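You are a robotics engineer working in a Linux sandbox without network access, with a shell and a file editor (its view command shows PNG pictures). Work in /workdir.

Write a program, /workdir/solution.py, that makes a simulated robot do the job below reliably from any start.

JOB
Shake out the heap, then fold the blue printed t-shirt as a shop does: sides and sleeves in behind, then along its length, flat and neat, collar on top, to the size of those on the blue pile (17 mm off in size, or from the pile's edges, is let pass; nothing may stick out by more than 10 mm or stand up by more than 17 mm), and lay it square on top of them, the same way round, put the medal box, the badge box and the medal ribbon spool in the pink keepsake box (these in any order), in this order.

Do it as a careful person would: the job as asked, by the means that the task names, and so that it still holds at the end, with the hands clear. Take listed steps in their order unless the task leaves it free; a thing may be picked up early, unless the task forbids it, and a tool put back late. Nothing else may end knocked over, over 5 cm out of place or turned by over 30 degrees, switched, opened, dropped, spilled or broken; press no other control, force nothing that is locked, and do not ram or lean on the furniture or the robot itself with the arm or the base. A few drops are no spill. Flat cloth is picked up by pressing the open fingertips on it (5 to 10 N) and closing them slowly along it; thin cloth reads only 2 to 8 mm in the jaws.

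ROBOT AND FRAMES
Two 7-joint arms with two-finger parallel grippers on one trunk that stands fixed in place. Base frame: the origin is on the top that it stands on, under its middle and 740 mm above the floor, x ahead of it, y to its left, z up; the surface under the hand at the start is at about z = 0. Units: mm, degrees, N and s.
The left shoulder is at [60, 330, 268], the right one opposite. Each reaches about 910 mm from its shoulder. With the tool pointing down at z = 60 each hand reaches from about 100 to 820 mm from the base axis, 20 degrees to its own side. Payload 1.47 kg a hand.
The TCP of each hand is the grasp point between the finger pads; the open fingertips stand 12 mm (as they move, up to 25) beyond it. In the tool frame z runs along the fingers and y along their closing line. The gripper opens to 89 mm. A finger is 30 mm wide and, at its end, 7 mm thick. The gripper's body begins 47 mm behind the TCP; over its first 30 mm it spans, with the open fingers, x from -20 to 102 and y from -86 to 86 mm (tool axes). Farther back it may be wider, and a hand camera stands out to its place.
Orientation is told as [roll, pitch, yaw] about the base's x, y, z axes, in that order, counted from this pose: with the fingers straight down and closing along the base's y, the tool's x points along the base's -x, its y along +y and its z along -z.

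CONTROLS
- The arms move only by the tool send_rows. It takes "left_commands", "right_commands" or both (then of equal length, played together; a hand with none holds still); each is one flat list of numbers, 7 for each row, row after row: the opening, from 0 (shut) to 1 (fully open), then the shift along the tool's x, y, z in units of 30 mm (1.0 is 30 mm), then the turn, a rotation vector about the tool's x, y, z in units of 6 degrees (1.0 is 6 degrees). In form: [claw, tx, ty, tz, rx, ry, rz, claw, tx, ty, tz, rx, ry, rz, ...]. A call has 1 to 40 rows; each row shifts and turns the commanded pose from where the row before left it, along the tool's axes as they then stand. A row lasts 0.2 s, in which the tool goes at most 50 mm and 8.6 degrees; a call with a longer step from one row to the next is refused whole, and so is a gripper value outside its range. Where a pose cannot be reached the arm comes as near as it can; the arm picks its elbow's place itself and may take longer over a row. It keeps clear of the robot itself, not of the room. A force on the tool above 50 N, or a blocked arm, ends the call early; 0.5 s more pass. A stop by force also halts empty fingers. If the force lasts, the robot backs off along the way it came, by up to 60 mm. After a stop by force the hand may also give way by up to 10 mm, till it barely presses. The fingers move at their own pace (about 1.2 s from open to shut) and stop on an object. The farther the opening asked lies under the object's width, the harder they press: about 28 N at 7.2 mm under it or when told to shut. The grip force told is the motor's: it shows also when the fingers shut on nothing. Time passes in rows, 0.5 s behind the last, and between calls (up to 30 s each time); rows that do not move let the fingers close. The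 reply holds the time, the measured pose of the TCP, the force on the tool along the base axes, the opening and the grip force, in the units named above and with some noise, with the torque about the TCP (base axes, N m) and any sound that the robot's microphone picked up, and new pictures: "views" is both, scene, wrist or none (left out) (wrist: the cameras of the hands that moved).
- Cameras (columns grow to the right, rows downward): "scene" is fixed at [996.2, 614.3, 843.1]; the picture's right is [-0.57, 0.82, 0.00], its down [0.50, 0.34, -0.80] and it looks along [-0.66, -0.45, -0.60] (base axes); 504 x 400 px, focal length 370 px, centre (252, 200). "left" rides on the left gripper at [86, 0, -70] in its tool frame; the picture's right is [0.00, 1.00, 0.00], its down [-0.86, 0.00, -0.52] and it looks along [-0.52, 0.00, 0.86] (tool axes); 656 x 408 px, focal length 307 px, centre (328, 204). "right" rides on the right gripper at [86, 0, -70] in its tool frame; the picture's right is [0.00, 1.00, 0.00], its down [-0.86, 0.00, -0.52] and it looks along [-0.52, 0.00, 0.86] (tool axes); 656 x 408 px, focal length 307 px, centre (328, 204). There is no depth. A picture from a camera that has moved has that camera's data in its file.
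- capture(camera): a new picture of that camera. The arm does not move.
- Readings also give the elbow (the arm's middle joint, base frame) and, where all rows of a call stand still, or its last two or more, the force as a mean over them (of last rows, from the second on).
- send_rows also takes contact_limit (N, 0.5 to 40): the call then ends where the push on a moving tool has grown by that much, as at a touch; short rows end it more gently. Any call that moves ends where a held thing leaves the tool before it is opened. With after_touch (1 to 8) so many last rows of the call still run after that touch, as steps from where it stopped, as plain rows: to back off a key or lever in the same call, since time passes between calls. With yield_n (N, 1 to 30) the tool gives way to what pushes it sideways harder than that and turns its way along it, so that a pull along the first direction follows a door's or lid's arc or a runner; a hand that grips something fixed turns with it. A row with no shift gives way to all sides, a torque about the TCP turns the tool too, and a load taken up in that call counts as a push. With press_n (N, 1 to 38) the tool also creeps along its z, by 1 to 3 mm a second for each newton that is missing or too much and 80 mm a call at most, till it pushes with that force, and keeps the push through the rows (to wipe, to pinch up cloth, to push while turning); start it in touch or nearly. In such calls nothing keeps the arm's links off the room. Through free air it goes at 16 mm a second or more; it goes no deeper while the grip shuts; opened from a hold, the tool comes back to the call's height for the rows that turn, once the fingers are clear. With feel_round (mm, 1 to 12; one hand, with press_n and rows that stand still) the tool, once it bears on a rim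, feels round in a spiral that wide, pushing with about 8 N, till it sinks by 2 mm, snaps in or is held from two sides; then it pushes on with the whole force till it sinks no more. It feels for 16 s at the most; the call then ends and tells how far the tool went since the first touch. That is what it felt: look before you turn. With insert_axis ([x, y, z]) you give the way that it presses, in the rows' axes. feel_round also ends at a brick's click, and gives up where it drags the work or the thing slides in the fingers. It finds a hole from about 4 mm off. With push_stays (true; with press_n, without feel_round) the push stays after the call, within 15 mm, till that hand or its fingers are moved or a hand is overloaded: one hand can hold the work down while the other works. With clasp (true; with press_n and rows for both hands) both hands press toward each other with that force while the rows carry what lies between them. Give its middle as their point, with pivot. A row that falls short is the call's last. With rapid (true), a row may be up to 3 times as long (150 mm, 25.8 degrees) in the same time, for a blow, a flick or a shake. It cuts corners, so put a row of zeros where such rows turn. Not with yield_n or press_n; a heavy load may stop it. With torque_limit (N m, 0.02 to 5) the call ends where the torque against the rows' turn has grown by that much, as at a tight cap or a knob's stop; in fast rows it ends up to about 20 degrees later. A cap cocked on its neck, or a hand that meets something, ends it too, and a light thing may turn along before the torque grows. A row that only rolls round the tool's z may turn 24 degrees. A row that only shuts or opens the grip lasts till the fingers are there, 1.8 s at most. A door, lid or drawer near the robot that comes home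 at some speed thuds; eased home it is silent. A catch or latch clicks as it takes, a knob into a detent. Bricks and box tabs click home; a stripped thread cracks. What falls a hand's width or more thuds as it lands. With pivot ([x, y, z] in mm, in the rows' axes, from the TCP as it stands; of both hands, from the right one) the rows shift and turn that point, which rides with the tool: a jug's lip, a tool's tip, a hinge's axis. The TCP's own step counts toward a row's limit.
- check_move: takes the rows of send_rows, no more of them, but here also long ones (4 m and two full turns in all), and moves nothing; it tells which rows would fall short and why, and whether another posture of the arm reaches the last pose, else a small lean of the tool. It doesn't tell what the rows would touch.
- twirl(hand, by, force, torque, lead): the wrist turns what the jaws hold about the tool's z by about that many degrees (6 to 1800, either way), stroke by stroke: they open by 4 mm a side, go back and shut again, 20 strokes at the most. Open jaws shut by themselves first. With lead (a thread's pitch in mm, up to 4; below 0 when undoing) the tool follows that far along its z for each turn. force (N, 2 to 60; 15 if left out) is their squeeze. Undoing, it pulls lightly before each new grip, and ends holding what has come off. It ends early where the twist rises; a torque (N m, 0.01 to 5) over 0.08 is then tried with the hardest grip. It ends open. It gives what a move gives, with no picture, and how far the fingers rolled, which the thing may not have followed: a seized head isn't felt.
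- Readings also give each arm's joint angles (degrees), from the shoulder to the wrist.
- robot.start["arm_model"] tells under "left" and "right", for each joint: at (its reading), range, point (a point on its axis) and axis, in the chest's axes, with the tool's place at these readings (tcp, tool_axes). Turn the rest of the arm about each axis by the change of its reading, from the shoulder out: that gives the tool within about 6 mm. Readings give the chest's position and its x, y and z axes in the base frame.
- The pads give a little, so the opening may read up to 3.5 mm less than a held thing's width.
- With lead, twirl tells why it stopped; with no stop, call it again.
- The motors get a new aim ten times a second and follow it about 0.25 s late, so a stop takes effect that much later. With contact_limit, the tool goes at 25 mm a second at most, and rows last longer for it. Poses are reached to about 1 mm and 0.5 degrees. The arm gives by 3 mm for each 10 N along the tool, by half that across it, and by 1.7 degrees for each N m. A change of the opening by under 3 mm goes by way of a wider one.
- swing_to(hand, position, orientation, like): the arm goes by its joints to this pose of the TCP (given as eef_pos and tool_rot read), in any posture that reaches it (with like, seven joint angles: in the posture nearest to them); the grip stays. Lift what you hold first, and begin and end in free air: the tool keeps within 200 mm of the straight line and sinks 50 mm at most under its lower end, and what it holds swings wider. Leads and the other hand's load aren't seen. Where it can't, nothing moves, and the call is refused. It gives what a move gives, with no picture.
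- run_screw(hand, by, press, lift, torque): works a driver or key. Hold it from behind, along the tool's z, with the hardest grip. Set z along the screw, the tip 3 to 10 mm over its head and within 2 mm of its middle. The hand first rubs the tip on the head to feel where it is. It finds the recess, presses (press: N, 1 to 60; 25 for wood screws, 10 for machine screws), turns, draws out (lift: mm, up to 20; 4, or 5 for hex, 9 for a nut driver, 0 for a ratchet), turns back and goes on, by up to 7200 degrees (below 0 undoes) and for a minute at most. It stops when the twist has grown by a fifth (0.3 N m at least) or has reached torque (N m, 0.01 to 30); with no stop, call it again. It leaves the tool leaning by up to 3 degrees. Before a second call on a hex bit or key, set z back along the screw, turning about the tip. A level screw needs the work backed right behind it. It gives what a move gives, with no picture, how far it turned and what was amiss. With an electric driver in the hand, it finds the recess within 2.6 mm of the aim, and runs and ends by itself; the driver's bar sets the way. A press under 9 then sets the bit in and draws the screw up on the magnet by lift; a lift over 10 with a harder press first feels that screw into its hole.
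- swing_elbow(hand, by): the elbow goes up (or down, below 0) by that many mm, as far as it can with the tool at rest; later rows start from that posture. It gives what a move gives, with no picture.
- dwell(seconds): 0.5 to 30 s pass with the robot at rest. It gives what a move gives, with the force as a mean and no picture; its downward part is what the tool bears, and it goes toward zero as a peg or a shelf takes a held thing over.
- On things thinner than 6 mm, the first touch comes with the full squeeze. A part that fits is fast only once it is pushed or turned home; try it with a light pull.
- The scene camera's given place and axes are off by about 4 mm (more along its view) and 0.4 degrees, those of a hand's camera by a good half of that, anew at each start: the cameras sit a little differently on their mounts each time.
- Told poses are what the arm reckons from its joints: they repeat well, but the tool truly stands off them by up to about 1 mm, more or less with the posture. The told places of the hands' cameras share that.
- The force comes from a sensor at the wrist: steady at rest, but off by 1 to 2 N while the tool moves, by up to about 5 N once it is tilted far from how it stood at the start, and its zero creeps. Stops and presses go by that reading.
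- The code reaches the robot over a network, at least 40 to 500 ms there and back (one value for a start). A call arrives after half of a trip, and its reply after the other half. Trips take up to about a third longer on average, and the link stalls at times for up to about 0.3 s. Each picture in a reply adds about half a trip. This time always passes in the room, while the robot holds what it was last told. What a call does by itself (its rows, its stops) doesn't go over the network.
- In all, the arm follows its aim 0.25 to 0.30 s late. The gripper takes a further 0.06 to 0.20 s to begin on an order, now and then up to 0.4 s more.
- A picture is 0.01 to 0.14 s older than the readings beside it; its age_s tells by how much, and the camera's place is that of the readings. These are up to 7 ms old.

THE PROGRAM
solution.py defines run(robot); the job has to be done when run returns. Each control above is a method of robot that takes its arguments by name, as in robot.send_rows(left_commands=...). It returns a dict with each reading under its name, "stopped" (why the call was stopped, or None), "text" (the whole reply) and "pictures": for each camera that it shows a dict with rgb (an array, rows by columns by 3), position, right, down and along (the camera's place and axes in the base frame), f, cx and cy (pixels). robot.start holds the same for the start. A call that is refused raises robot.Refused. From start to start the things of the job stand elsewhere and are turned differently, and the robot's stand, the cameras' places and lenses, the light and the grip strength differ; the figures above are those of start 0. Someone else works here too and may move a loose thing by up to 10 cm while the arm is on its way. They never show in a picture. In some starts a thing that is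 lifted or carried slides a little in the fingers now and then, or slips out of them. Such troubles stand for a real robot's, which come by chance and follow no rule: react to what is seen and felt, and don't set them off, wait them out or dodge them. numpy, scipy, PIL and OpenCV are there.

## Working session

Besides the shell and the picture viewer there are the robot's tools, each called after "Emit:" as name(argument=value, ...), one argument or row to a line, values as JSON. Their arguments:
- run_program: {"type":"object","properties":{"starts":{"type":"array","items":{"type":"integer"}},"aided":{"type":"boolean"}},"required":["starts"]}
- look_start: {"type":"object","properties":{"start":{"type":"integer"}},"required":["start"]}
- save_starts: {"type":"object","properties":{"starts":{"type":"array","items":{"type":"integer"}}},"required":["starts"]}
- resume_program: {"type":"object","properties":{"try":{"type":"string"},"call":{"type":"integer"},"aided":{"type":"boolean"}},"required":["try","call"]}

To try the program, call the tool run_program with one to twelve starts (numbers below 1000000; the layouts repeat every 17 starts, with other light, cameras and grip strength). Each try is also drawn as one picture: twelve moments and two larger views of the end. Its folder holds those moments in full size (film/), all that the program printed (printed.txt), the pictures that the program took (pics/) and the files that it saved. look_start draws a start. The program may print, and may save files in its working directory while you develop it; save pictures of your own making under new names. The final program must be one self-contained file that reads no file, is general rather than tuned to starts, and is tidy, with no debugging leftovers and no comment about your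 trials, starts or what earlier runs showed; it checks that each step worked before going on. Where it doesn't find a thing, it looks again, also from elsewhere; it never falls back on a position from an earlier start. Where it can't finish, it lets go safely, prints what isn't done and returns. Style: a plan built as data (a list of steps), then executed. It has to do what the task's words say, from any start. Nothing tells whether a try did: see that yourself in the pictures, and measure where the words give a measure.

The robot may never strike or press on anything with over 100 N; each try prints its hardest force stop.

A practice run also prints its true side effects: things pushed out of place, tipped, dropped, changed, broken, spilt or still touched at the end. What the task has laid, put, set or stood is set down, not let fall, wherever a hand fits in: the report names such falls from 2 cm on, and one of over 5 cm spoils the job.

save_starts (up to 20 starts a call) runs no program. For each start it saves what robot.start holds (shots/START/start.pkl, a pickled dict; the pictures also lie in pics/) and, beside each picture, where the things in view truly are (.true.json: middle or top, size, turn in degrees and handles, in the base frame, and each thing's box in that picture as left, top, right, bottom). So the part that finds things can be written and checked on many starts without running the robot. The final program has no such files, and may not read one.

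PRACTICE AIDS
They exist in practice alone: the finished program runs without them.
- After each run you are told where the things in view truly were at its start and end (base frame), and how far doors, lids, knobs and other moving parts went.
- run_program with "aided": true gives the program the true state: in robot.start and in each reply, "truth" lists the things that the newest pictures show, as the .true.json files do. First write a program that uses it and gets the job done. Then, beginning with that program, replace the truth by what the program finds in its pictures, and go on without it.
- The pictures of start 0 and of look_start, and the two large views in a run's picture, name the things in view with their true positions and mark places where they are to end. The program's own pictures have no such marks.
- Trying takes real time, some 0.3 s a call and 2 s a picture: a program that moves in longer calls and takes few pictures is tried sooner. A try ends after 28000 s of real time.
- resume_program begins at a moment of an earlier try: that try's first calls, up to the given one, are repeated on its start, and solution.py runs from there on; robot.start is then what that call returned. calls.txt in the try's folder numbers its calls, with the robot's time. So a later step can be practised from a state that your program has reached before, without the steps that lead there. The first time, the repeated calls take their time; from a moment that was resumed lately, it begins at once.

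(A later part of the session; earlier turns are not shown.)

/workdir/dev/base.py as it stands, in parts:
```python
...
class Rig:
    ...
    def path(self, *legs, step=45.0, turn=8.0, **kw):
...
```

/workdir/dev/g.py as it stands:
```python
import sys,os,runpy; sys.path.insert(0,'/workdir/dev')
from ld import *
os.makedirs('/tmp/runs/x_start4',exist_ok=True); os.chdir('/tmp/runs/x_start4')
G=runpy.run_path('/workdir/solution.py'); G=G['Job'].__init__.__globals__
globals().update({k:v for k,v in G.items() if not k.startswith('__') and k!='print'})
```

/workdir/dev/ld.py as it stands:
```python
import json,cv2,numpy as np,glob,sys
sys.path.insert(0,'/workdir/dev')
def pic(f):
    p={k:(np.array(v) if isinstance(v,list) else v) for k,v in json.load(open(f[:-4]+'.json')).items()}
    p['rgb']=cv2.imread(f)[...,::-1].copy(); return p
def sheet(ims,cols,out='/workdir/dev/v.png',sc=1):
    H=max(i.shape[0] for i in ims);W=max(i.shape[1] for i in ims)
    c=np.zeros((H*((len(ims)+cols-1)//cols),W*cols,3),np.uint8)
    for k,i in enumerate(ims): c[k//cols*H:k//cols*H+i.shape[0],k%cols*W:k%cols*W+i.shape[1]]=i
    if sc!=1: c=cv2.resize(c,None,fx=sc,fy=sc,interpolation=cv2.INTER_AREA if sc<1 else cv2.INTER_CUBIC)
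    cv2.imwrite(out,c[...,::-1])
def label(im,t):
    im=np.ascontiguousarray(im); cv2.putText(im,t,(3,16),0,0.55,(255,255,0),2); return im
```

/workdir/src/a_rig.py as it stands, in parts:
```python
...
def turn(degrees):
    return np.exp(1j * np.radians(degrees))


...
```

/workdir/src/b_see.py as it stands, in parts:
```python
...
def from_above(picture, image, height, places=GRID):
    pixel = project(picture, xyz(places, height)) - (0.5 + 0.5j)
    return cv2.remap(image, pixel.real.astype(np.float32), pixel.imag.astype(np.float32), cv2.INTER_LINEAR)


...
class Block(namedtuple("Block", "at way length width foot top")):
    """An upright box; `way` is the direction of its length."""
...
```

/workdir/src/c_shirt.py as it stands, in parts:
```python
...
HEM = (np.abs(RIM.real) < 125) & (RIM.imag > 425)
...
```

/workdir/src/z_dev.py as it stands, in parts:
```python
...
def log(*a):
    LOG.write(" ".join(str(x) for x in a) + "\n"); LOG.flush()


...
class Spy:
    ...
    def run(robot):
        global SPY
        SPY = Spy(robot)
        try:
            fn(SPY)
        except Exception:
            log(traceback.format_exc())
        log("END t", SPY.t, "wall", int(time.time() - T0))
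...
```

Emit:
run_program(
  starts=[204,206,211,212,213,214,215,216,219,220,221,225],
  aided=true,
)

```text
start 204: the program ran to its end; ended at 601 s after 217 calls; force stops 0; side effects: none; picture: runs/027_start204/film.png
truly, at the start (base frame, mm): blue printed t-shirt middle [487.0, 106.0, 37.0], its own corners (two of the hem, then the upper outer ends) [[480.0, 64.0, 1.0], [461.0, 114.0, 2.0], [485.0, 208.0, 1.0], [546.0, 67.0, 1.0]], the middle of its top edge [469.0, 148.0, 41.0], 19% lying open; medal box middle [356.0, -198.0, 19.0], turned 70.0 degrees; keepsake box top [609.0, -263.0, 4.0], turned -13.0 degrees; badge box middle [380.0, -130.0, 20.0], turned 70.0 degrees; medal ribbon spool middle [441.0, -190.0, 21.0], turned 70.0 degrees; keepsake board middle [400.0, -175.0, 4.0], turned 70.0 degrees; folded blue t-shirt middle [496.0, 473.0, 39.0], turned 98.0 degrees; pink keepsake box middle [609.0, -263.0, 23.0], turned -13.0 degrees; folded blue t-shirt middle [494.0, 470.0, 18.0], turned 96.0 degrees; shirt board middle [493.0, 470.0, 4.0], turned 97.0 degrees
truly, at the end (base frame, mm): blue printed t-shirt middle [521.0, 476.0, 60.0], its own corners (two of the hem, then the upper outer ends) [[439.0, 440.0, 58.0], [429.0, 506.0, 58.0], [514.0, 445.0, 63.0], [483.0, 479.0, 55.0]], the middle of its top edge [409.0, 461.0, 51.0], 27% lying open; medal box middle [613.0, -304.0, 15.0], turned 167.0 degrees; keepsake box top [610.0, -263.0, 4.0], turned -13.0 degrees; badge box middle [632.0, -223.0, 16.0], turned 167.0 degrees; medal ribbon spool middle [576.0, -255.0, 17.0], turned 57.0 degrees; folded blue t-shirt middle [494.0, 474.0, 39.0], turned 97.0 degrees; keepsake board middle [399.0, -177.0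, 4.0], turned 71.0 degrees; shirt board middle [493.0, 470.0, 4.0], turned 97.0 degrees

start 206: the program ran to its end; ended at 485 s after 184 calls; force stops 0; side effects: none; picture: runs/027_start206/film.png
truly, at the start (base frame, mm): blue printed t-shirt middle [487.0, 107.0, 37.0], its own corners (two of the hem, then the upper outer ends) [[480.0, 64.0, 1.0], [461.0, 114.0, 2.0], [485.0, 209.0, 1.0], [546.0, 68.0, 1.0]], the middle of its top edge [469.0, 148.0, 41.0], 19% lying open; medal box middle [404.0, -172.0, 19.0], turned 98.0 degrees; keepsake box top [500.0, -309.0, 4.0], turned -105.0 degrees; badge box middle [395.0, -101.0, 20.0], turned 98.0 degrees; medal ribbon spool middle [477.0, -126.0, 21.0], turned 98.0 degrees; keepsake board middle [433.0, -132.0, 4.0], turned 98.0 degrees; folded blue t-shirt middle [504.0, 445.0, 39.0], turned 100.0 degrees; folded blue t-shirt middle [502.0, 441.0, 18.0], turned 99.0 degrees; pink keepsake box middle [500.0, -309.0, 23.0], turned -105.0 degrees; shirt board middle [501.0, 442.0, 4.0], turned 100.0 degrees
truly, at the end (base frame, mm): blue printed t-shirt middle [531.0, 448.0, 60.0], its own corners (two of the hem, then the upper outer ends) [[451.0, 384.0, 54.0], [438.0, 481.0, 53.0], [514.0, 405.0, 64.0], [527.0, 483.0, 57.0]], the middle of its top edge [414.0, 418.0, 51.0], 29% lying open; medal box middle [458.0, -313.0, 15.0], turned 75.0 degrees; keepsake box top [500.0, -309.0, 4.0], turned -105.0 degrees; badge box middle [537.0, -331.0, 16.0], turned 75.0 degrees; medal ribbon spool middle [508.0, -277.0, 17.0], turned 174.0 degrees; folded blue t-shirt middle [503.0, 445.0, 39.0], turned 100.0 degrees; pink keepsake box middle [500.0, -309.0, 23.0], turned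 -105.0 degrees; shirt board middle [501.0, 442.0, 4.0], turned 100.0 degrees; keepsake board middle [433.0, -132.0, 4.0], turned 98.0 degrees

start 211: the program ran to its end; ended at 628 s after 228 calls; force stops 0; side effects: none; picture: runs/027_start211/film.png
truly, at the start (base frame, mm): blue printed t-shirt middle [487.0, 106.0, 37.0], its own corners (two of the hem, then the upper outer ends) [[480.0, 64.0, 1.0], [461.0, 114.0, 2.0], [485.0, 208.0, 1.0], [546.0, 67.0, 1.0]], the middle of its top edge [469.0, 148.0, 41.0], 19% lying open; medal box middle [395.0, -196.0, 19.0], turned 78.0 degrees; keepsake box top [530.0, -376.0, 4.0], turned 91.0 degrees; badge box middle [409.0, -125.0, 20.0], turned 78.0 degrees; medal ribbon spool middle [478.0, -176.0, 21.0], turned 78.0 degrees; keepsake board middle [435.0, -167.0, 4.0], turned 78.0 degrees; pink keepsake box middle [530.0, -376.0, 23.0], turned 91.0 degrees; folded blue t-shirt middle [507.0, 437.0, 39.0], turned 110.0 degrees
truly, at the end (base frame, mm): blue printed t-shirt middle [521.0, 445.0, 60.0], its own corners (two of the hem, then the upper outer ends) [[461.0, 375.0, 58.0], [429.0, 445.0, 55.0], [499.0, 422.0, 58.0], [507.0, 466.0, 63.0]], the middle of its top edge [420.0, 391.0, 52.0], 28% lying open; medal box middle [492.0, -390.0, 15.0], turned 91.0 degrees; keepsake box top [530.0, -376.0, 4.0], turned 91.0 degrees; badge box middle [573.0, -389.0, 16.0], turned 91.0 degrees; medal ribbon spool middle [528.0, -347.0, 17.0], turned -10.0 degrees; folded blue t-shirt middle [506.0, 437.0, 39.0], turned 110.0 degrees; folded blue t-shirt middle [505.0, 433.0, 18.0], turned 109.0 degrees; keepsake board middle [435.0, -167.0, 4.0], turned 78.0 degrees; shirt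 board middle [504.0, 434.0, 4.0], turned 110.0 degrees; pink keepsake box middle [530.0, -376.0, 23.0], turned 91.0 degrees

start 212: the program ran to its end; ended at 436 s after 174 calls; force stops 0; side effects: none; picture: runs/027_start212/film.png
truly, at the start (base frame, mm): blue printed t-shirt middle [475.0, 102.0, 33.0], its own corners (two of the hem, then the upper outer ends) [[555.0, 110.0, 2.0], [482.0, 93.0, 1.0], [429.0, 202.0, 1.0], [531.0, 32.0, 1.0]], the middle of its top edge [383.0, 126.0, 2.0], 20% lying open; medal box middle [499.0, -158.0, 19.0], turned -168.0 degrees; keepsake box top [548.0, -352.0, 4.0], turned 101.0 degrees; badge box middle [429.0, -173.0, 20.0], turned -168.0 degrees; medal ribbon spool middle [448.0, -89.0, 21.0], turned -168.0 degrees; keepsake board middle [457.0, -132.0, 4.0], turned -168.0 degrees; folded blue t-shirt middle [485.0, 494.0, 39.0], turned 98.0 degrees; folded blue t-shirt middle [483.0, 490.0, 18.0], turned 97.0 degrees; shirt board middle [482.0, 491.0, 4.0], turned 97.0 degrees; pink keepsake box middle [548.0, -352.0, 23.0], turned 101.0 degrees
truly, at the end (base frame, mm): blue printed t-shirt middle [503.0, 492.0, 60.0], its own corners (two of the hem, then the upper outer ends) [[423.0, 446.0, 56.0], [418.0, 516.0, 53.0], [496.0, 463.0, 58.0], [478.0, 533.0, 59.0]], the middle of its top edge [381.0, 491.0, 51.0], 29% lying open; medal box middle [509.0, -372.0, 15.0], turned -79.0 degrees; keepsake box top [549.0, -352.0, 4.0], turned 101.0 degrees; badge box middle [590.0, -357.0, 16.0], turned -79.0 degrees; medal ribbon spool middle [542.0, -320.0, 17.0], turned 112.0 degrees; folded blue t-shirt middle [484.0, 494.0, 39.0], turned 98.0 degrees; folded blue t-shirt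 middle [482.0, 490.0, 18.0], turned 97.0 degrees; shirt board middle [482.0, 491.0, 4.0], turned 97.0 degrees; keepsake board middle [457.0, -132.0, 4.0], turned -168.0 degrees; pink keepsake box middle [549.0, -352.0, 23.0], turned 101.0 degrees

start 213: the program ran to its end; ended at 436 s after 173 calls; force stops 0; side effects: none; picture: runs/027_start213/film.png
truly, at the start (base frame, mm): blue printed t-shirt middle [487.0, 106.0, 37.0], its own corners (two of the hem, then the upper outer ends) [[480.0, 64.0, 1.0], [461.0, 114.0, 2.0], [485.0, 208.0, 1.0], [546.0, 67.0, 1.0]], the middle of its top edge [469.0, 148.0, 41.0], 19% lying open; medal box middle [464.0, -120.0, 19.0], turned 38.0 degrees; keepsake box top [496.0, -318.0, 4.0], turned 97.0 degrees; badge box middle [520.0, -76.0, 20.0], turned 38.0 degrees; medal ribbon spool middle [541.0, -159.0, 21.0], turned 38.0 degrees; keepsake board middle [513.0, -125.0, 4.0], turned 38.0 degrees; folded blue t-shirt middle [504.0, 452.0, 39.0], turned 64.0 degrees; folded blue t-shirt middle [500.0, 450.0, 18.0], turned 63.0 degrees; shirt board middle [499.0, 452.0, 4.0], turned 64.0 degrees; pink keepsake box middle [496.0, -318.0, 23.0], turned 97.0 degrees
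truly, at the end (base frame, mm): blue printed t-shirt middle [522.0, 442.0, 67.0], its own corners (two of the hem, then the upper outer ends) [[439.0, 423.0, 54.0], [483.0, 502.0, 54.0], [491.0, 419.0, 69.0], [515.0, 467.0, 54.0]], the middle of its top edge [425.0, 458.0, 56.0], 22% lying open; medal box middle [309.0, -410.0, 11.0], turned 90.0 degrees; keepsake box top [496.0, -318.0, 4.0], turned 97.0 degrees; badge box middle [363.0, -350.0, 12.0], turned 90.0 degrees; medal ribbon spool middle [557.0, -439.0, 13.0], turned 39.0 degrees; folded blue t-shirt middle [503.0, 452.0, 39.0], turned 64.0 degrees; folded blue t-shirt middle [500.0, 450.0, 18.0], turned 63.0 degrees; pink keepsake box middle [496.0, -318.0, 23.0], turned 97.0 degrees; shirt board middle [499.0, 452.0, 4.0], turned 64.0 degrees; keepsake board middle [513.0, -125.0, 4.0], turned 38.0 degrees

start 214: the program ran to its end; ended at 313 s after 126 calls; force stops 0; side effects: none; picture: runs/027_start214/film.png
truly, at the start (base frame, mm): blue printed t-shirt middle [475.0, 102.0, 33.0], its own corners (two of the hem, then the upper outer ends) [[555.0, 110.0, 2.0], [482.0, 93.0, 1.0], [429.0, 202.0, 1.0], [531.0, 32.0, 1.0]], the middle of its top edge [383.0, 126.0, 2.0], 20% lying open; medal box middle [496.0, -179.0, 19.0], turned 75.0 degrees; keepsake box top [585.0, -384.0, 4.0], turned 102.0 degrees; badge box middle [515.0, -109.0, 20.0], turned 75.0 degrees; medal ribbon spool middle [581.0, -165.0, 21.0], turned 75.0 degrees; keepsake board middle [538.0, -153.0, 4.0], turned 75.0 degrees; folded blue t-shirt middle [495.0, 401.0, 39.0], turned 82.0 degrees; folded blue t-shirt middle [492.0, 398.0, 18.0], turned 81.0 degrees; shirt board middle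 [491.0, 399.0, 4.0], turned 81.0 degrees
truly, at the end (base frame, mm): blue printed t-shirt middle [331.0, 5.0, 14.0], its own corners (two of the hem, then the upper outer ends) [[252.0, 48.0, 26.0], [260.0, -61.0, 23.0], [313.0, 26.0, 23.0], [301.0, -8.0, 18.0]], the middle of its top edge [205.0, 3.0, 2.0], 29% lying open; medal box middle [310.0, -411.0, 11.0], turned 90.0 degrees; keepsake box top [585.0, -384.0, 4.0], turned 102.0 degrees; badge box middle [415.0, -343.0, 12.0], turned 86.0 degrees; medal ribbon spool middle [381.0, -410.0, 13.0], turned 75.0 degrees; keepsake board middle [538.0, -153.0, 4.0], turned 75.0 degrees; folded blue t-shirt middle [495.0, 401.0, 39.0], turned 82.0 degrees; folded blue t-shirt middle [492.0, 398.0, 18.0], turned 81.0 degrees

start 215: the program ran to its end; ended at 436 s after 179 calls; force stops 0; side effects: none; picture: runs/027_start215/film.png
truly, at the start (base frame, mm): blue printed t-shirt middle [475.0, 102.0, 33.0], its own corners (two of the hem, then the upper outer ends) [[555.0, 110.0, 2.0], [482.0, 93.0, 1.0], [429.0, 202.0, 1.0], [531.0, 32.0, 1.0]], the middle of its top edge [383.0, 126.0, 2.0], 20% lying open; medal box middle [403.0, -223.0, 19.0], turned 161.0 degrees; keepsake box top [503.0, -375.0, 4.0], turned 88.0 degrees; badge box middle [334.0, -200.0, 20.0], turned 161.0 degrees; medal ribbon spool middle [393.0, -138.0, 21.0], turned 161.0 degrees; keepsake board middle [379.0, -180.0, 4.0], turned 161.0 degrees; pink keepsake box middle [503.0, -375.0, 23.0], turned 88.0 degrees; folded blue t-shirt middle [477.0, 399.0, 39.0], turned 85.0 degrees; folded blue t-shirt middle [474.0, 396.0, 18.0], turned 84.0 degrees; shirt board middle [473.0, 397.0, 4.0],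 turned 84.0 degrees
truly, at the end (base frame, mm): blue printed t-shirt middle [488.0, 394.0, 63.0], its own corners (two of the hem, then the upper outer ends) [[421.0, 375.0, 58.0], [402.0, 443.0, 56.0], [475.0, 355.0, 70.0], [495.0, 391.0, 58.0]], the middle of its top edge [377.0, 397.0, 51.0], 25% lying open; medal box middle [309.0, -410.0, 11.0], turned 90.0 degrees; keepsake box top [503.0, -375.0, 4.0], turned 88.0 degrees; badge box middle [358.0, -360.0, 12.0], turned 90.0 degrees; medal ribbon spool middle [646.0, -411.0, 13.0], turned 161.0 degrees; folded blue t-shirt middle [475.0, 399.0, 39.0], turned 85.0 degrees; folded blue t-shirt middle [473.0, 396.0, 18.0], turned 84.0 degrees; shirt board middle [473.0, 397.0, 4.0], turned 84.0 degrees; keepsake board middle [379.0, -180.0, 4.0], turned 161.0 degrees; pink keepsake box middle [503.0, -375.0, 23.0], turned 88.0 degrees

start 216: the program ran to its end; ended at 494 s after 172 calls; force stops 0; side effects: none; picture: runs/027_start216/film.png
truly, at the start (base frame, mm): blue printed t-shirt middle [487.0, 106.0, 37.0], its own corners (two of the hem, then the upper outer ends) [[480.0, 64.0, 1.0], [461.0, 114.0, 2.0], [485.0, 208.0, 1.0], [546.0, 67.0, 1.0]], the middle of its top edge [469.0, 148.0, 41.0], 19% lying open; medal box middle [419.0, -221.0, 19.0], turned 85.0 degrees; keepsake box top [578.0, -362.0, 4.0], turned 98.0 degrees; badge box middle [425.0, -149.0, 20.0], turned 85.0 degrees; medal ribbon spool middle [500.0, -192.0, 21.0], turned 85.0 degrees; keepsake board middle [456.0, -188.0, 4.0], turned 85.0 degrees; pink keepsake box middle [578.0, -362.0, 23.0], turned 98.0 degrees
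truly, at the end (base frame, mm): blue printed t-shirt middle [548.0, 433.0, 60.0], its own corners (two of the hem, then the upper outer ends) [[479.0, 359.0, 55.0], [465.0, 446.0, 56.0], [540.0, 399.0, 61.0], [541.0, 445.0, 54.0]], the middle of its top edge [432.0, 391.0, 51.0], 29% lying open; medal box middle [537.0, -382.0, 15.0], turned 98.0 degrees; keepsake box top [578.0, -362.0, 4.0], turned 98.0 degrees; badge box middle [622.0, -368.0, 16.0], turned 98.0 degrees; medal ribbon spool middle [572.0, -330.0, 17.0], turned 3.0 degrees; folded blue t-shirt middle [530.0, 421.0, 39.0], turned 105.0 degrees; folded blue t-shirt middle [529.0, 418.0, 18.0], turned 103.0 degrees; keepsake board middle [456.0, -188.0, 4.0], turned 85.0 degrees; shirt board middle [529.0, 419.0, 4.0], turned 104.0 degrees

start 219: the program ran to its end; ended at 495 s after 182 calls; force stops 0; side effects: none; picture: runs/027_start219/film.png
truly, at the start (base frame, mm): blue printed t-shirt middle [487.0, 106.0, 37.0], its own corners (two of the hem, then the upper outer ends) [[480.0, 64.0, 1.0], [461.0, 114.0, 2.0], [485.0, 208.0, 1.0], [546.0, 67.0, 1.0]], the middle of its top edge [469.0, 148.0, 41.0], 19% lying open; medal box middle [387.0, -168.0, 19.0], turned 21.0 degrees; keepsake box top [551.0, -392.0, 4.0], turned 85.0 degrees; badge box middle [454.0, -142.0, 20.0], turned 21.0 degrees; medal ribbon spool middle [449.0, -228.0, 21.0], turned 21.0 degrees; keepsake board middle [433.0, -187.0, 4.0], turned 21.0 degrees; folded blue t-shirt middle [492.0, 470.0, 39.0], turned 96.0 degrees; folded blue t-shirt middle [489.0, 467.0, 18.0], turned 94.0 degrees; shirt board middle [488.0, 468.0, 4.0], turned 95.0 degrees
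truly, at the end (base frame, mm): blue printed t-shirt middle [520.0, 471.0, 60.0], its own corners (two of the hem, then the upper outer ends) [[449.0, 416.0, 59.0], [423.0, 504.0, 53.0], [496.0, 526.0, 58.0], [515.0, 432.0, 59.0]], the middle of its top edge [401.0, 457.0, 54.0], 28% lying open; medal box middle [509.0, -403.0, 15.0], turned 85.0 degrees; keepsake box top [551.0, -392.0, 4.0], turned 85.0 degrees; badge box middle [590.0, -410.0, 16.0], turned 85.0 degrees; medal ribbon spool middle [556.0, -362.0, 17.0], turned 107.0 degrees; folded blue t-shirt middle [492.0, 471.0, 39.0], turned 96.0 degrees; folded blue t-shirt middle [489.0, 467.0, 18.0], turned 94.0 degrees; keepsake board middle [433.0, -187.0, 4.0], turned 21.0 degrees; shirt board middle [488.0, 468.0, 4.0], turned 95.0 degrees

start 220: the program ran to its end; ended at 496 s after 189 calls; force stops 0; side effects: none; picture: runs/027_start220/film.png
truly, at the start (base frame, mm): blue printed t-shirt middle [487.0, 106.0, 37.0], its own corners (two of the hem, then the upper outer ends) [[480.0, 64.0, 1.0], [461.0, 114.0, 2.0], [485.0, 208.0, 1.0], [546.0, 67.0, 1.0]], the middle of its top edge [469.0, 148.0, 41.0], 19% lying open; medal box middle [492.0, -218.0, 19.0], turned -167.0 degrees; keepsake box top [548.0, -392.0, 4.0], turned 79.0 degrees; badge box middle [422.0, -234.0, 20.0], turned -167.0 degrees; medal ribbon spool middle [440.0, -150.0, 21.0], turned -167.0 degrees; keepsake board middle [450.0, -193.0, 4.0], turned -167.0 degrees; folded blue t-shirt middle [516.0, 420.0, 39.0], turned 117.0 degrees; folded blue t-shirt middle [515.0, 416.0, 18.0], turned 116.0 degrees; shirt board middle [514.0, 417.0, 4.0], turned 116.0 degrees
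truly, at the end (base frame, mm): blue printed t-shirt middle [538.0, 430.0, 60.0], its own corners (two of the hem, then the upper outer ends) [[484.0, 353.0, 57.0], [443.0, 417.0, 57.0], [553.0, 390.0, 57.0], [517.0, 442.0, 58.0]], the middle of its top edge [433.0, 376.0, 51.0], 29% lying open; medal box middle [506.0, -396.0, 15.0], turned -101.0 degrees; keepsake box top [548.0, -392.0, 4.0], turned 79.0 degrees; badge box middle [587.0, -411.0, 16.0], turned -101.0 degrees; medal ribbon spool middle [553.0, -359.0, 17.0], turned -92.0 degrees; folded blue t-shirt middle [514.0, 419.0, 39.0], turned 117.0 degrees; keepsake board middle [450.0, -193.0, 4.0], turned -167.0 degrees; shirt board middle [514.0, 417.0, 4.0], turned 116.0 degrees

start 221: the program ran to its end; ended at 513 s after 189 calls; force stops 0; side effects: none; picture: runs/027_start221/film.png
truly, at the start (base frame, mm): blue printed t-shirt middle [487.0, 107.0, 37.0], its own corners (two of the hem, then the upper outer ends) [[480.0, 64.0, 1.0], [461.0, 114.0, 2.0], [485.0, 209.0, 1.0], [546.0, 68.0, 1.0]], the middle of its top edge [469.0, 148.0, 41.0], 19% lying open; medal box middle [356.0, -198.0, 19.0], turned 70.0 degrees; keepsake box top [610.0, -263.0, 4.0], turned -13.0 degrees; badge box middle [380.0, -130.0, 20.0], turned 70.0 degrees; medal ribbon spool middle [441.0, -190.0, 21.0], turned 70.0 degrees; keepsake board middle [400.0, -175.0, 4.0], turned 70.0 degrees
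truly, at the end (base frame, mm): blue printed t-shirt middle [512.0, 480.0, 60.0], its own corners (two of the hem, then the upper outer ends) [[436.0, 414.0, 58.0], [413.0, 498.0, 56.0], [515.0, 494.0, 55.0], [485.0, 476.0, 61.0]], the middle of its top edge [400.0, 463.0, 51.0], 28% lying open; medal box middle [612.0, -305.0, 15.0], turned 167.0 degrees; keepsake box top [610.0, -263.0, 4.0], turned -13.0 degrees; badge box middle [630.0, -223.0, 16.0], turned 167.0 degrees; medal ribbon spool middle [578.0, -256.0, 17.0], turned 57.0 degrees; folded blue t-shirt middle [496.0, 473.0, 39.0], turned 98.0 degrees; folded blue t-shirt middle [494.0, 469.0, 18.0], turned 96.0 degrees; keepsake board middle [400.0, -175.0, 4.0], turned 70.0 degrees; shirt board middle [493.0, 470.0, 4.0], turned 97.0 degrees

start 225: the program ran to its end; ended at 294 s after 95 calls; force stops 0; side effects: none; picture: runs/027_start225/film.png
truly, at the start (base frame, mm): blue printed t-shirt middle [475.0, 102.0, 33.0], its own corners (two of the hem, then the upper outer ends) [[555.0, 110.0, 2.0], [482.0, 93.0, 1.0], [429.0, 202.0, 1.0], [531.0, 32.0, 1.0]], the middle of its top edge [383.0, 126.0, 2.0], 20% lying open; medal box middle [486.0, -226.0, 19.0], turned 164.0 degrees; keepsake box top [536.0, -364.0, 4.0], turned 90.0 degrees; badge box middle [417.0, -206.0, 20.0], turned 164.0 degrees; medal ribbon spool middle [473.0, -141.0, 21.0], turned 164.0 degrees; folded blue t-shirt middle [537.0, 420.0, 39.0], turned 97.0 degrees; folded blue t-shirt middle [535.0, 417.0, 18.0], turned 95.0 degrees; shirt board middle [534.0, 418.0, 4.0], turned 96.0 degrees; keepsake board middle [461.0, -183.0, 4.0], turned 164.0 degrees
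truly, at the end (base frame, mm): blue printed t-shirt middle [435.0, 34.0, 4.0], its own corners (two of the hem, then the upper outer ends) [[226.0, -146.0, 3.0], [206.0, 146.0, 2.0], [518.0, 270.0, 8.0], [549.0, -178.0, 3.0]], the middle of its top edge [628.0, 54.0, 2.0], 96% lying open; medal box middle [312.0, -410.0, 11.0], turned 90.0 degrees; keepsake box top [536.0, -364.0, 4.0], turned 90.0 degrees; badge box middle [381.0, -410.0, 12.0], turned 90.0 degrees; medal ribbon spool middle [342.0, -340.0, 13.0], turned 164.0 degrees
```

```bash
cd /workdir; cat > dev/sum.sh <<'E'
#!/bin/sh
# sum.sh RUNPREFIX : short story of each start
for d in /workdir/runs/$1*; do echo "== $(basename $d) $(tail -1 $d/log.txt)"; grep -E "^(PINCH|BLOCK|ONPILE|SLIDE|could|opening|Exception|[A-Za-z]*Error|The job|Not done|letting|laying|medal|badge|HEM)" $d/log.txt | awk '/^PINCH/{printf "%s ", substr($2,1,7); n=1; next} /^HEM/{printf "H%d ", $2; next} /^SLIDE/{printf "slide "; n=1; next} /^BLOCK/{printf "[%sx%s+%s] ", $4,$5,$7; n=1; next} {if(n)print ""; n=0; sub(/^ONPILE call /,"  "); print}' | cut -c1-230; done
E
sh dev/sum.sh 027
```

```text
== 027_start204 END t 601.2 wall 4937
hang_by hang_by hang_fr hang_fr draw_as hang_fr draw_as draw_as hang_fr hang_fr hang_fr draw_as draw_as fold_si fold_si [429x177+7] fold_le [232x176+5] H63 H53 take_co 
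  145 ends [-90,125] L 215 sides [-90,88] W 178 letters [18,-9] peak [-70,39] 41 med 30 TRUE along [-75,124] across [-91,94] top 36 neck [-78,-2]
slide 
  152 ends [-101,119] L 220 sides [-91,89] W 180 letters [1,-4] peak [102,61] 41 med 32 TRUE along [-84,118] across [-88,95] top 39 neck [-89,-1]
slide 
  158 ends [-105,116] L 221 sides [-88,88] W 175 letters [-3,-2] peak [95,60] 44 med 30 TRUE along [-87,117] across [-87,89] top 40 neck [-91,1]
slide 
  168 ends [-104,119] L 223 sides [-89,91] W 180 letters [0,-4] peak [-62,-8] 46 med 28 TRUE along [-86,117] across [-91,89] top 28 neck [-92,-1]
  174 ends [-104,116] L 220 sides [-89,91] W 180 letters [0,-4] peak [101,64] 38 med 28 TRUE along [-86,117] across [-91,89] top 29 neck [-92,-2]
  181 ends [-104,118] L 221 sides [-89,92] W 181 letters [2,-2] peak [24,-22] 35 med 28 TRUE along [-86,118] across [-91,89] top 27 neck [-90,0]
  187 ends [-101,118] L 218 sides [-90,91] W 181 letters [2,-3] peak [88,-74] 35 med 26 TRUE along [-85,118] across [-91,88] top 28 neck [-89,-1]
The job is done.
== 027_start206 END t 485.3 wall 4082
hang_by hang_by hang_fr hang_fr hang_fr draw_as draw_as draw_as fold_si fold_si [422x176+10] fold_le [225x183+5] H47 H49 take_co 
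  113 ends [-92,122] L 214 sides [-94,90] W 184 letters [23,-11] peak [12,-42] 46 med 34 TRUE along [-67,129] across [-99,92] top 36 neck [-75,-13]
slide 
  120 ends [-101,116] L 217 sides [-92,92] W 184 letters [1,-5] peak [101,54] 42 med 32 TRUE along [-82,123] across [-98,91] top 34 neck [-90,-11]
slide 
  127 ends [-105,114] L 219 sides [-88,94] W 181 letters [-3,-3] peak [96,60] 45 med 32 TRUE along [-88,122] across [-98,92] top 34 neck [-95,-10]
slide 
  137 ends [-103,116] L 219 sides [-92,92] W 184 letters [0,-6] peak [92,68] 37 med 27 TRUE along [-89,124] across [-95,90] top 28 neck [-94,-11]
  144 ends [-101,114] L 215 sides [-94,94] W 188 letters [1,-5] peak [101,-69] 47 med 28 TRUE along [-89,124] across [-95,90] top 28 neck [-94,-10]
  151 ends [-99,118] L 217 sides [-91,92] W 184 letters [3,-7] peak [9,-44] 34 med 28 TRUE along [-87,123] across [-97,89] top 28 neck [-92,-14]
  157 ends [-100,118] L 218 sides [-93,94] W 187 letters [3,-7] peak [32,-80] 32 med 26 TRUE along [-88,124] across [-97,89] top 26 neck [-92,-13]
The job is done.
== 027_start211 END t 628.3 wall 5128
hang_by hang_by hang_by hang_by hang_fr hang_fr draw_as draw_as hang_fr draw_as draw_as hang_fr draw_as draw_as fold_si fold_si [429x183+5] fold_le [234x185+3] H47 H51 take_co [227x186+2] H57 H53 take_co 
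  154 ends [-79,128] L 207 sides [-84,86] W 170 letters [25,7] peak [20,-28] 46 med 34 TRUE along [-78,127] across [-81,103] top 41 neck [-62,-2]
slide 
  161 ends [-96,118] L 214 sides [-85,95] W 180 letters [10,1] peak [91,-54] 40 med 30 TRUE along [-84,124] across [-90,102] top 34 neck [-80,-5]
slide 
  168 ends [-106,107] L 213 sides [-86,96] W 182 letters [-4,1] peak [55,-25] 41 med 30 TRUE along [-108,118] across [-84,102] top 35 neck [-84,-4]
  175 ends [-103,111] L 214 sides [-84,92] W 176 letters [-1,1] peak [26,39] 33 med 27 TRUE along [-111,120] across [-83,101] top 26 neck [-99,-11]
  181 ends [-104,112] L 217 sides [-80,94] W 174 letters [-1,1] peak [-14,-18] 33 med 26 TRUE along [-109,122] across [-83,101] top 27 neck [-98,-10]
  187 ends [-105,111] L 216 sides [-86,92] W 179 letters [-2,0] peak [24,34] 33 med 26 TRUE along [-109,122] across [-86,101] top 27 neck [-99,-10]
  193 ends [-104,112] L 216 sides [-88,94] W 181 letters [-1,0] peak [5,-24] 33 med 26 TRUE along [-109,122] across [-85,101] top 27 neck [-99,-10]
medal box: the medal box is not well in the jaws
The job is done.
== 027_start212 END t 435.5 wall 3861
hang_by hang_by hang_fr hang_fr draw_as draw_as fold_si fold_si [433x173+5] fold_le [231x180+2] H41 H41 take_co 
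  102 ends [-88,122] L 210 sides [-97,92] W 189 letters [18,-10] peak [36,-59] 47 med 34 TRUE along [-89,131] across [-99,89] top 41 neck [-84,12]
slide 
  109 ends [-103,115] L 218 sides [-100,89] W 189 letters [3,-4] peak [105,41] 55 med 33 TRUE along [-89,125] across [-98,98] top 33 neck [-99,14]
slide 
  116 ends [-109,111] L 221 sides [-98,90] W 188 letters [-1,-2] peak [36,-71] 44 med 33 TRUE along [-90,124] across [-98,94] top 36 neck [-103,17]
slide 
  126 ends [-116,114] L 230 sides [-101,92] W 194 letters [0,-5] peak [109,40] 42 med 28 TRUE along [-99,124] across [-98,100] top 27 neck [-104,15]
  133 ends [-112,114] L 226 sides [-101,98] W 199 letters [2,-4] peak [-24,-55] 36 med 28 TRUE along [-99,124] across [-99,101] top 26 neck [-104,17]
  139 ends [-111,115] L 226 sides [-101,93] W 194 letters [2,-4] peak [-14,-65] 36 med 28 TRUE along [-100,124] across [-104,101] top 27 neck [-104,17]
  145 ends [-114,116] L 229 sides [-104,95] W 199 letters [1,-6] peak [60,-56] 35 med 28 TRUE along [-101,125] across [-105,101] top 25 neck [-104,16]
The job is done.
== 027_start213 END t 436.0 wall 3594
medal ribbon spool: the medal ribbon spool is not well in the jaws
hang_by hang_by hang_fr hang_fr hang_fr hang_fr hang_fr draw_as fold_si fold_si [417x185+6] fold_le [228x183+3] H63 H67 take_co 
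could not lay the shirt on the pile: a pose was out of reach
take_of 
could not shake the shirt out and lay it flat: stopped in row 3 (left hand): the held thing left the tool; the commanded pose is now the measured one
opening the shirt out: the shirt is not to be seen
opening the shirt out: the shirt is not to be seen
opening the shirt out: the shirt is not to be seen
opening the shirt out: the shirt is not to be seen
opening the shirt out: the shirt is not to be seen
opening the shirt out: the shirt is not to be seen
opening the shirt out: the shirt is not to be seen
opening the shirt out: the shirt is not to be seen
opening the shirt out: the shirt is not to be seen
opening the shirt out: the shirt is not to be seen
opening the shirt out: the shirt is not to be seen
opening the shirt out: the shirt is not to be seen
opening the shirt out: the shirt is not to be seen
opening the shirt out: the shirt is not to be seen
opening the shirt out: the shirt is not to be seen
opening the shirt out: the shirt is not to be seen
could not shake the shirt out and lay it flat: the shirt would not lie flat
Not done: shake the shirt out and lay it flat; fold one side in; fold the other side in; fold the shirt along its length; lay the shirt on the pile; draw its front taut; pat it flat; have it lie flat and square on the pile; put th
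== 027_start214 END t 313.2 wall 3007
badge box: stopped in row 11 (right hand): the held thing left the tool; the commanded pose is now the measured one
hang_by hang_by hang_fr hang_fr hang_fr draw_as hang_fr draw_as fold_si fold_si [426x181+7] fold_le 
could not fold the shirt along its length: stopped in row 5 (right hand): the arm was blocked (upper arm on something outside); the commanded pose is now the measured one
letting go: a pose was out of reach
laying the shirt down: a pose was out of reach
letting go: a pose was out of reach
could not shake the shirt out and lay it flat: a pose was out of reach
letting go: a pose was out of reach
laying the shirt down: a pose was out of reach
letting go: a pose was out of reach
could not shake the shirt out and lay it flat: a pose was out of reach
letting go: a pose was out of reach
laying the shirt down: a pose was out of reach
letting go: stopped in row 2 (right hand): the arm was blocked (upper arm on something outside); the commanded pose is now the measured one
Not done: shake the shirt out and lay it flat; fold one side in; fold the other side in; fold the shirt along its length; lay the shirt on the pile; draw its front taut; pat it flat; have it lie flat and square on the pile; put th
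== 027_start215 END t 435.7 wall 3720
medal ribbon spool: the medal ribbon spool does not stay where it is seen
hang_by hang_by hang_fr draw_as fold_si fold_si [420x176+9] fold_le [227x184+3] H43 H45 take_co [219x186+2] H41 H47 take_co 
  96 ends [-78,99] L 177 sides [-89,98] W 187 letters [25,-2] peak [48,-31] 54 med 39 TRUE along [-70,105] across [-86,99] top 50 neck [-65,6]
slide 
  102 ends [-98,96] L 194 sides [-86,91] W 178 letters [6,1] peak [45,-44] 51 med 33 TRUE along [-89,97] across [-87,96] top 45 neck [-90,5]
slide 
  108 ends [-105,90] L 195 sides [-90,95] W 185 letters [-3,1] peak [55,-59] 51 med 33 TRUE along [-94,94] across [-88,96] top 45 neck [-97,1]
slide 
  117 ends [-104,95] L 199 sides [-98,91] W 189 letters [-2,-2] peak [49,-35] 41 med 28 TRUE along [-98,100] across [-96,95] top 36 neck [-99,-4]
  123 ends [-102,98] L 200 sides [-100,96] W 196 letters [0,-4] peak [-71,-5] 44 med 28 TRUE along [-97,100] across [-97,95] top 35 neck [-97,-5]
  128 ends [-108,96] L 204 sides [-89,94] W 182 letters [-2,-4] peak [38,-40] 35 med 24 TRUE along [-98,100] across [-97,95] top 35 neck [-100,-5]
  134 ends [-103,95] L 198 sides [-99,91] W 191 letters [-1,-5] peak [-65,-9] 49 med 28 TRUE along [-98,99] across [-98,95] top 35 neck [-99,-6]
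could not have it lie flat and square on the pile: it is 198 by 191 mm, 49 mm high, and up to 20 mm off the pile's edges
take_of 
could not shake the shirt out and lay it flat: stopped in row 3 (left hand): the held thing left the tool; the commanded pose is now the measured one
opening the shirt out: the shirt is not to be seen
opening the shirt out: the shirt is not to be seen
opening the shirt out: the shirt is not to be seen
opening the shirt out: the shirt is not to be seen
opening the shirt out: the shirt is not to be seen
opening the shirt out: the shirt is not to be seen
opening the shirt out: the shirt is not to be seen
opening the shirt out: the shirt is not to be seen
opening the shirt out: the shirt is not to be seen
opening the shirt out: the shirt is not to be seen
opening the shirt out: the shirt is not to be seen
opening the shirt out: the shirt is not to be seen
opening the shirt out: the shirt is not to be seen
opening the shirt out: the shirt is not to be seen
opening the shirt out: the shirt is not to be seen
opening the shirt out: the shirt is not to be seen
could not shake the shirt out and lay it flat: the shirt would not lie flat
Not done: shake the shirt out and lay it flat; fold one side in; fold the other side in; fold the shirt along its length; lay the shirt on the pile; draw its front taut; pat it flat; have it lie flat and square on the pile; put th
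== 027_start216 END t 493.3 wall 4070
hang_by hang_by hang_fr hang_fr draw_as draw_as fold_si fold_si [428x184+12] fold_le [232x189+4] H55 H53 take_co [218x191+4] H49 H47 take_co 
  103 ends [-82,124] L 206 sides [-85,99] W 184 letters [23,-4] peak [35,-4] 45 med 36 TRUE along [-70,128] across [-95,99] top 48 neck [-40,13]
slide 
  110 ends [-101,121] L 222 sides [-81,95] W 176 letters [11,11] peak [49,-28] 44 med 33 TRUE along [-88,125] across [-96,99] top 33 neck [-95,8]
slide 
  117 ends [-109,112] L 221 sides [-88,100] W 188 letters [-3,8] peak [86,62] 42 med 32 TRUE along [-105,121] across [-86,97] top 38 neck [-106,-1]
slide 
  127 ends [-111,112] L 224 sides [-90,100] W 190 letters [-3,2] peak [80,62] 38 med 30 TRUE along [-110,123] across [-87,96] top 27 neck [-107,-9]
  133 ends [-111,113] L 224 sides [-90,101] W 191 letters [-2,3] peak [18,-24] 34 med 27 TRUE along [-107,123] across [-92,98] top 27 neck [-105,-6]
  139 ends [-109,114] L 223 sides [-90,101] W 191 letters [-2,3] peak [20,-20] 35 med 27 TRUE along [-98,123] across [-93,96] top 26 neck [-105,-7]
  145 ends [-109,114] L 222 sides [-90,96] W 186 letters [-2,3] peak [11,-24] 35 med 28 TRUE along [-98,123] across [-93,97] top 25 neck [-104,-7]
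The job is done.
== 027_start219 END t 494.4 wall 4392
medal box: stopped in row 7 (right hand): the held thing left the tool; the commanded pose is now the measured one
hang_by hang_by hang_by hang_by hang_fr hang_fr fold_si fold_si [428x180+12] fold_le [233x180+6] slide [237x180+5] H77 H73 take_co 
  114 ends [-88,127] L 214 sides [-90,82] W 172 letters [15,-2] peak [120,54] 45 med 33 TRUE along [-75,133] across [-92,89] top 38 neck [-70,10]
slide 
  121 ends [-102,124] L 226 sides [-91,84] W 175 letters [0,-1] peak [25,-42] 42 med 33 TRUE along [-86,124] across [-91,87] top 32 neck [-80,7]
slide 
  128 ends [-108,125] L 233 sides [-92,89] W 181 letters [-6,-1] peak [14,-61] 41 med 33 TRUE along [-90,123] across [-90,85] top 33 neck [-89,6]
  135 ends [-103,126] L 229 sides [-95,86] W 181 letters [-1,-3] peak [22,-50] 36 med 28 TRUE along [-90,125] across [-91,87] top 28 neck [-94,1]
  141 ends [-102,126] L 228 sides [-91,86] W 178 letters [0,-6] peak [12,35] 35 med 28 TRUE along [-84,125] across [-92,87] top 27 neck [-93,-1]
  147 ends [-101,126] L 228 sides [-95,86] W 181 letters [1,-5] peak [4,-50] 36 med 28 TRUE along [-84,125] across [-91,87] top 27 neck [-94,0]
  153 ends [-101,126] L 227 sides [-92,84] W 176 letters [1,-6] peak [12,-58] 36 med 30 TRUE along [-85,125] across [-92,87] top 27 neck [-94,-1]
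The job is done.
== 027_start220 END t 496.4 wall 4387
hang_by hang_by hang_fr hang_fr hang_fr hang_fr hang_fr draw_as draw_as fold_si fold_si [430x183+6] fold_le [229x182+3] slide [232x180+3] H55 H53 take_co 
  135 ends [-88,125] L 212 sides [-95,91] W 186 letters [20,-6] peak [15,-16] 36 med 28 TRUE along [-68,125] across [-95,88] top 34 neck [-70,-3]
slide 
  142 ends [-101,118] L 218 sides [-92,92] W 184 letters [1,-1] peak [64,-32] 35 med 27 TRUE along [-81,117] across [-93,96] top 38 neck [-91,2]
slide 
  149 ends [-105,115] L 220 sides [-95,89] W 184 letters [-3,0] peak [81,-64] 35 med 27 TRUE along [-93,116] across [-93,97] top 38 neck [-95,1]
slide 
  159 ends [-105,116] L 221 sides [-95,89] W 184 letters [-3,-1] peak [85,-52] 27 med 21 TRUE along [-94,115] across [-93,94] top 27 neck [-97,1]
The job is done.
== 027_start221 END t 512.8 wall 3994
hang_by hang_by hang_fr hang_fr hang_fr draw_as fold_si fold_si [434x187+13] fold_le [232x192+7] H41 H41 take_co [229x194+7] H51 H43 take_co 
  108 ends [-94,122] L 216 sides [-89,104] W 192 letters [23,6] peak [-2,-31] 54 med 39 TRUE along [-82,128] across [-88,102] top 42 neck [-73,3]
slide 
  115 ends [-100,112] L 213 sides [-89,104] W 192 letters [2,3] peak [24,-22] 48 med 39 TRUE along [-87,116] across [-88,101] top 36 neck [-91,4]
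slide 
  121 ends [-106,108] L 214 sides [-89,99] W 188 letters [-4,2] peak [22,-22] 48 med 38 TRUE along [-92,115] across [-88,100] top 35 neck [-96,4]
  128 ends [-105,112] L 218 sides [-91,102] W 194 letters [0,1] peak [18,-30] 40 med 33 TRUE along [-87,115] across [-90,98] top 28 neck [-95,0]
  134 ends [-104,112] L 217 sides [-91,102] W 194 letters [0,1] peak [35,-28] 38 med 32 TRUE along [-90,115] across [-88,98] top 28 neck [-94,-1]
  140 ends [-104,112] L 216 sides [-91,101] W 192 letters [0,2] peak [-35,-29] 40 med 34 TRUE along [-87,114] across [-91,98] top 26 neck [-94,-1]
  146 ends [-107,112] L 219 sides [-91,100] W 191 letters [-1,2] peak [85,52] 40 med 33 TRUE along [-92,115] across [-88,97] top 27 neck [-95,0]
medal ribbon spool: the medal ribbon spool does not stay where it is seen
The job is done.
== 027_start225 END t 293.1 wall 3355
hang_by hang_by hang_fr hang_fr hang_fr hang_fr hang_fr draw_as draw_as 
Exception: wall budget used up
```

```bash
cd /workdir/dev && cat > fin.py <<'E'
"""fin.py COLS run... : last stereo picture of the pile, rectified in the pile's frame"""
from g import *
import re
ims=[]
for d in sys.argv[2:]:
    L=open(f'/workdir/runs/{d}/log.txt').read() if os.path.exists(f'/workdir/runs/{d}/log.txt') else ''
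    F=sorted(glob.glob(f'/workdir/runs/{d}/pics/*_left.png')); P=[pic(f) for f in F]
    pairs=[(k,k+1) for k in range(len(F)-1) if 400<P[k]['position'][2]<425 and 400<P[k+1]['position'][2]<425 and abs(P[k]['position'][1]-P[k+1]['position'][1]-140)<6]
    if not pairs: continue
    st=re.findall(r'STEREO (\d+) \[(-?\d+),(-?\d+)\] (-?\d+)',L)
    n,x,y,h=st[-1]; pile=Block(complex(int(x),int(y)),turn(int(h)),229,189,15,50)
    own=np.arange(-150,150,.75)[:,None]+1j*np.arange(-130,130,.75)
    v=[from_above(P[k],P[k]['rgb'],72.,pile.at+pile.way*own) for k in pairs[-1]]
    im=np.where((own.imag>0)[...,None],v[0],v[1]); im=np.ascontiguousarray(np.uint8(np.clip(im*1.25,0,255)))
    px=lambda z:(int((z.imag+130)/.75),int((z.real+150)/.75))
    cv2.rectangle(im,px(-114.5-94.5j),px(114.5+94.5j),(255,255,0),1)
    ims.append(label(im,d))
sheet(ims,int(sys.argv[1]))
E
python3 fin.py 5 027_start{204,206,211,212,215,216,219,220,221}
```

```text
(no output)
```

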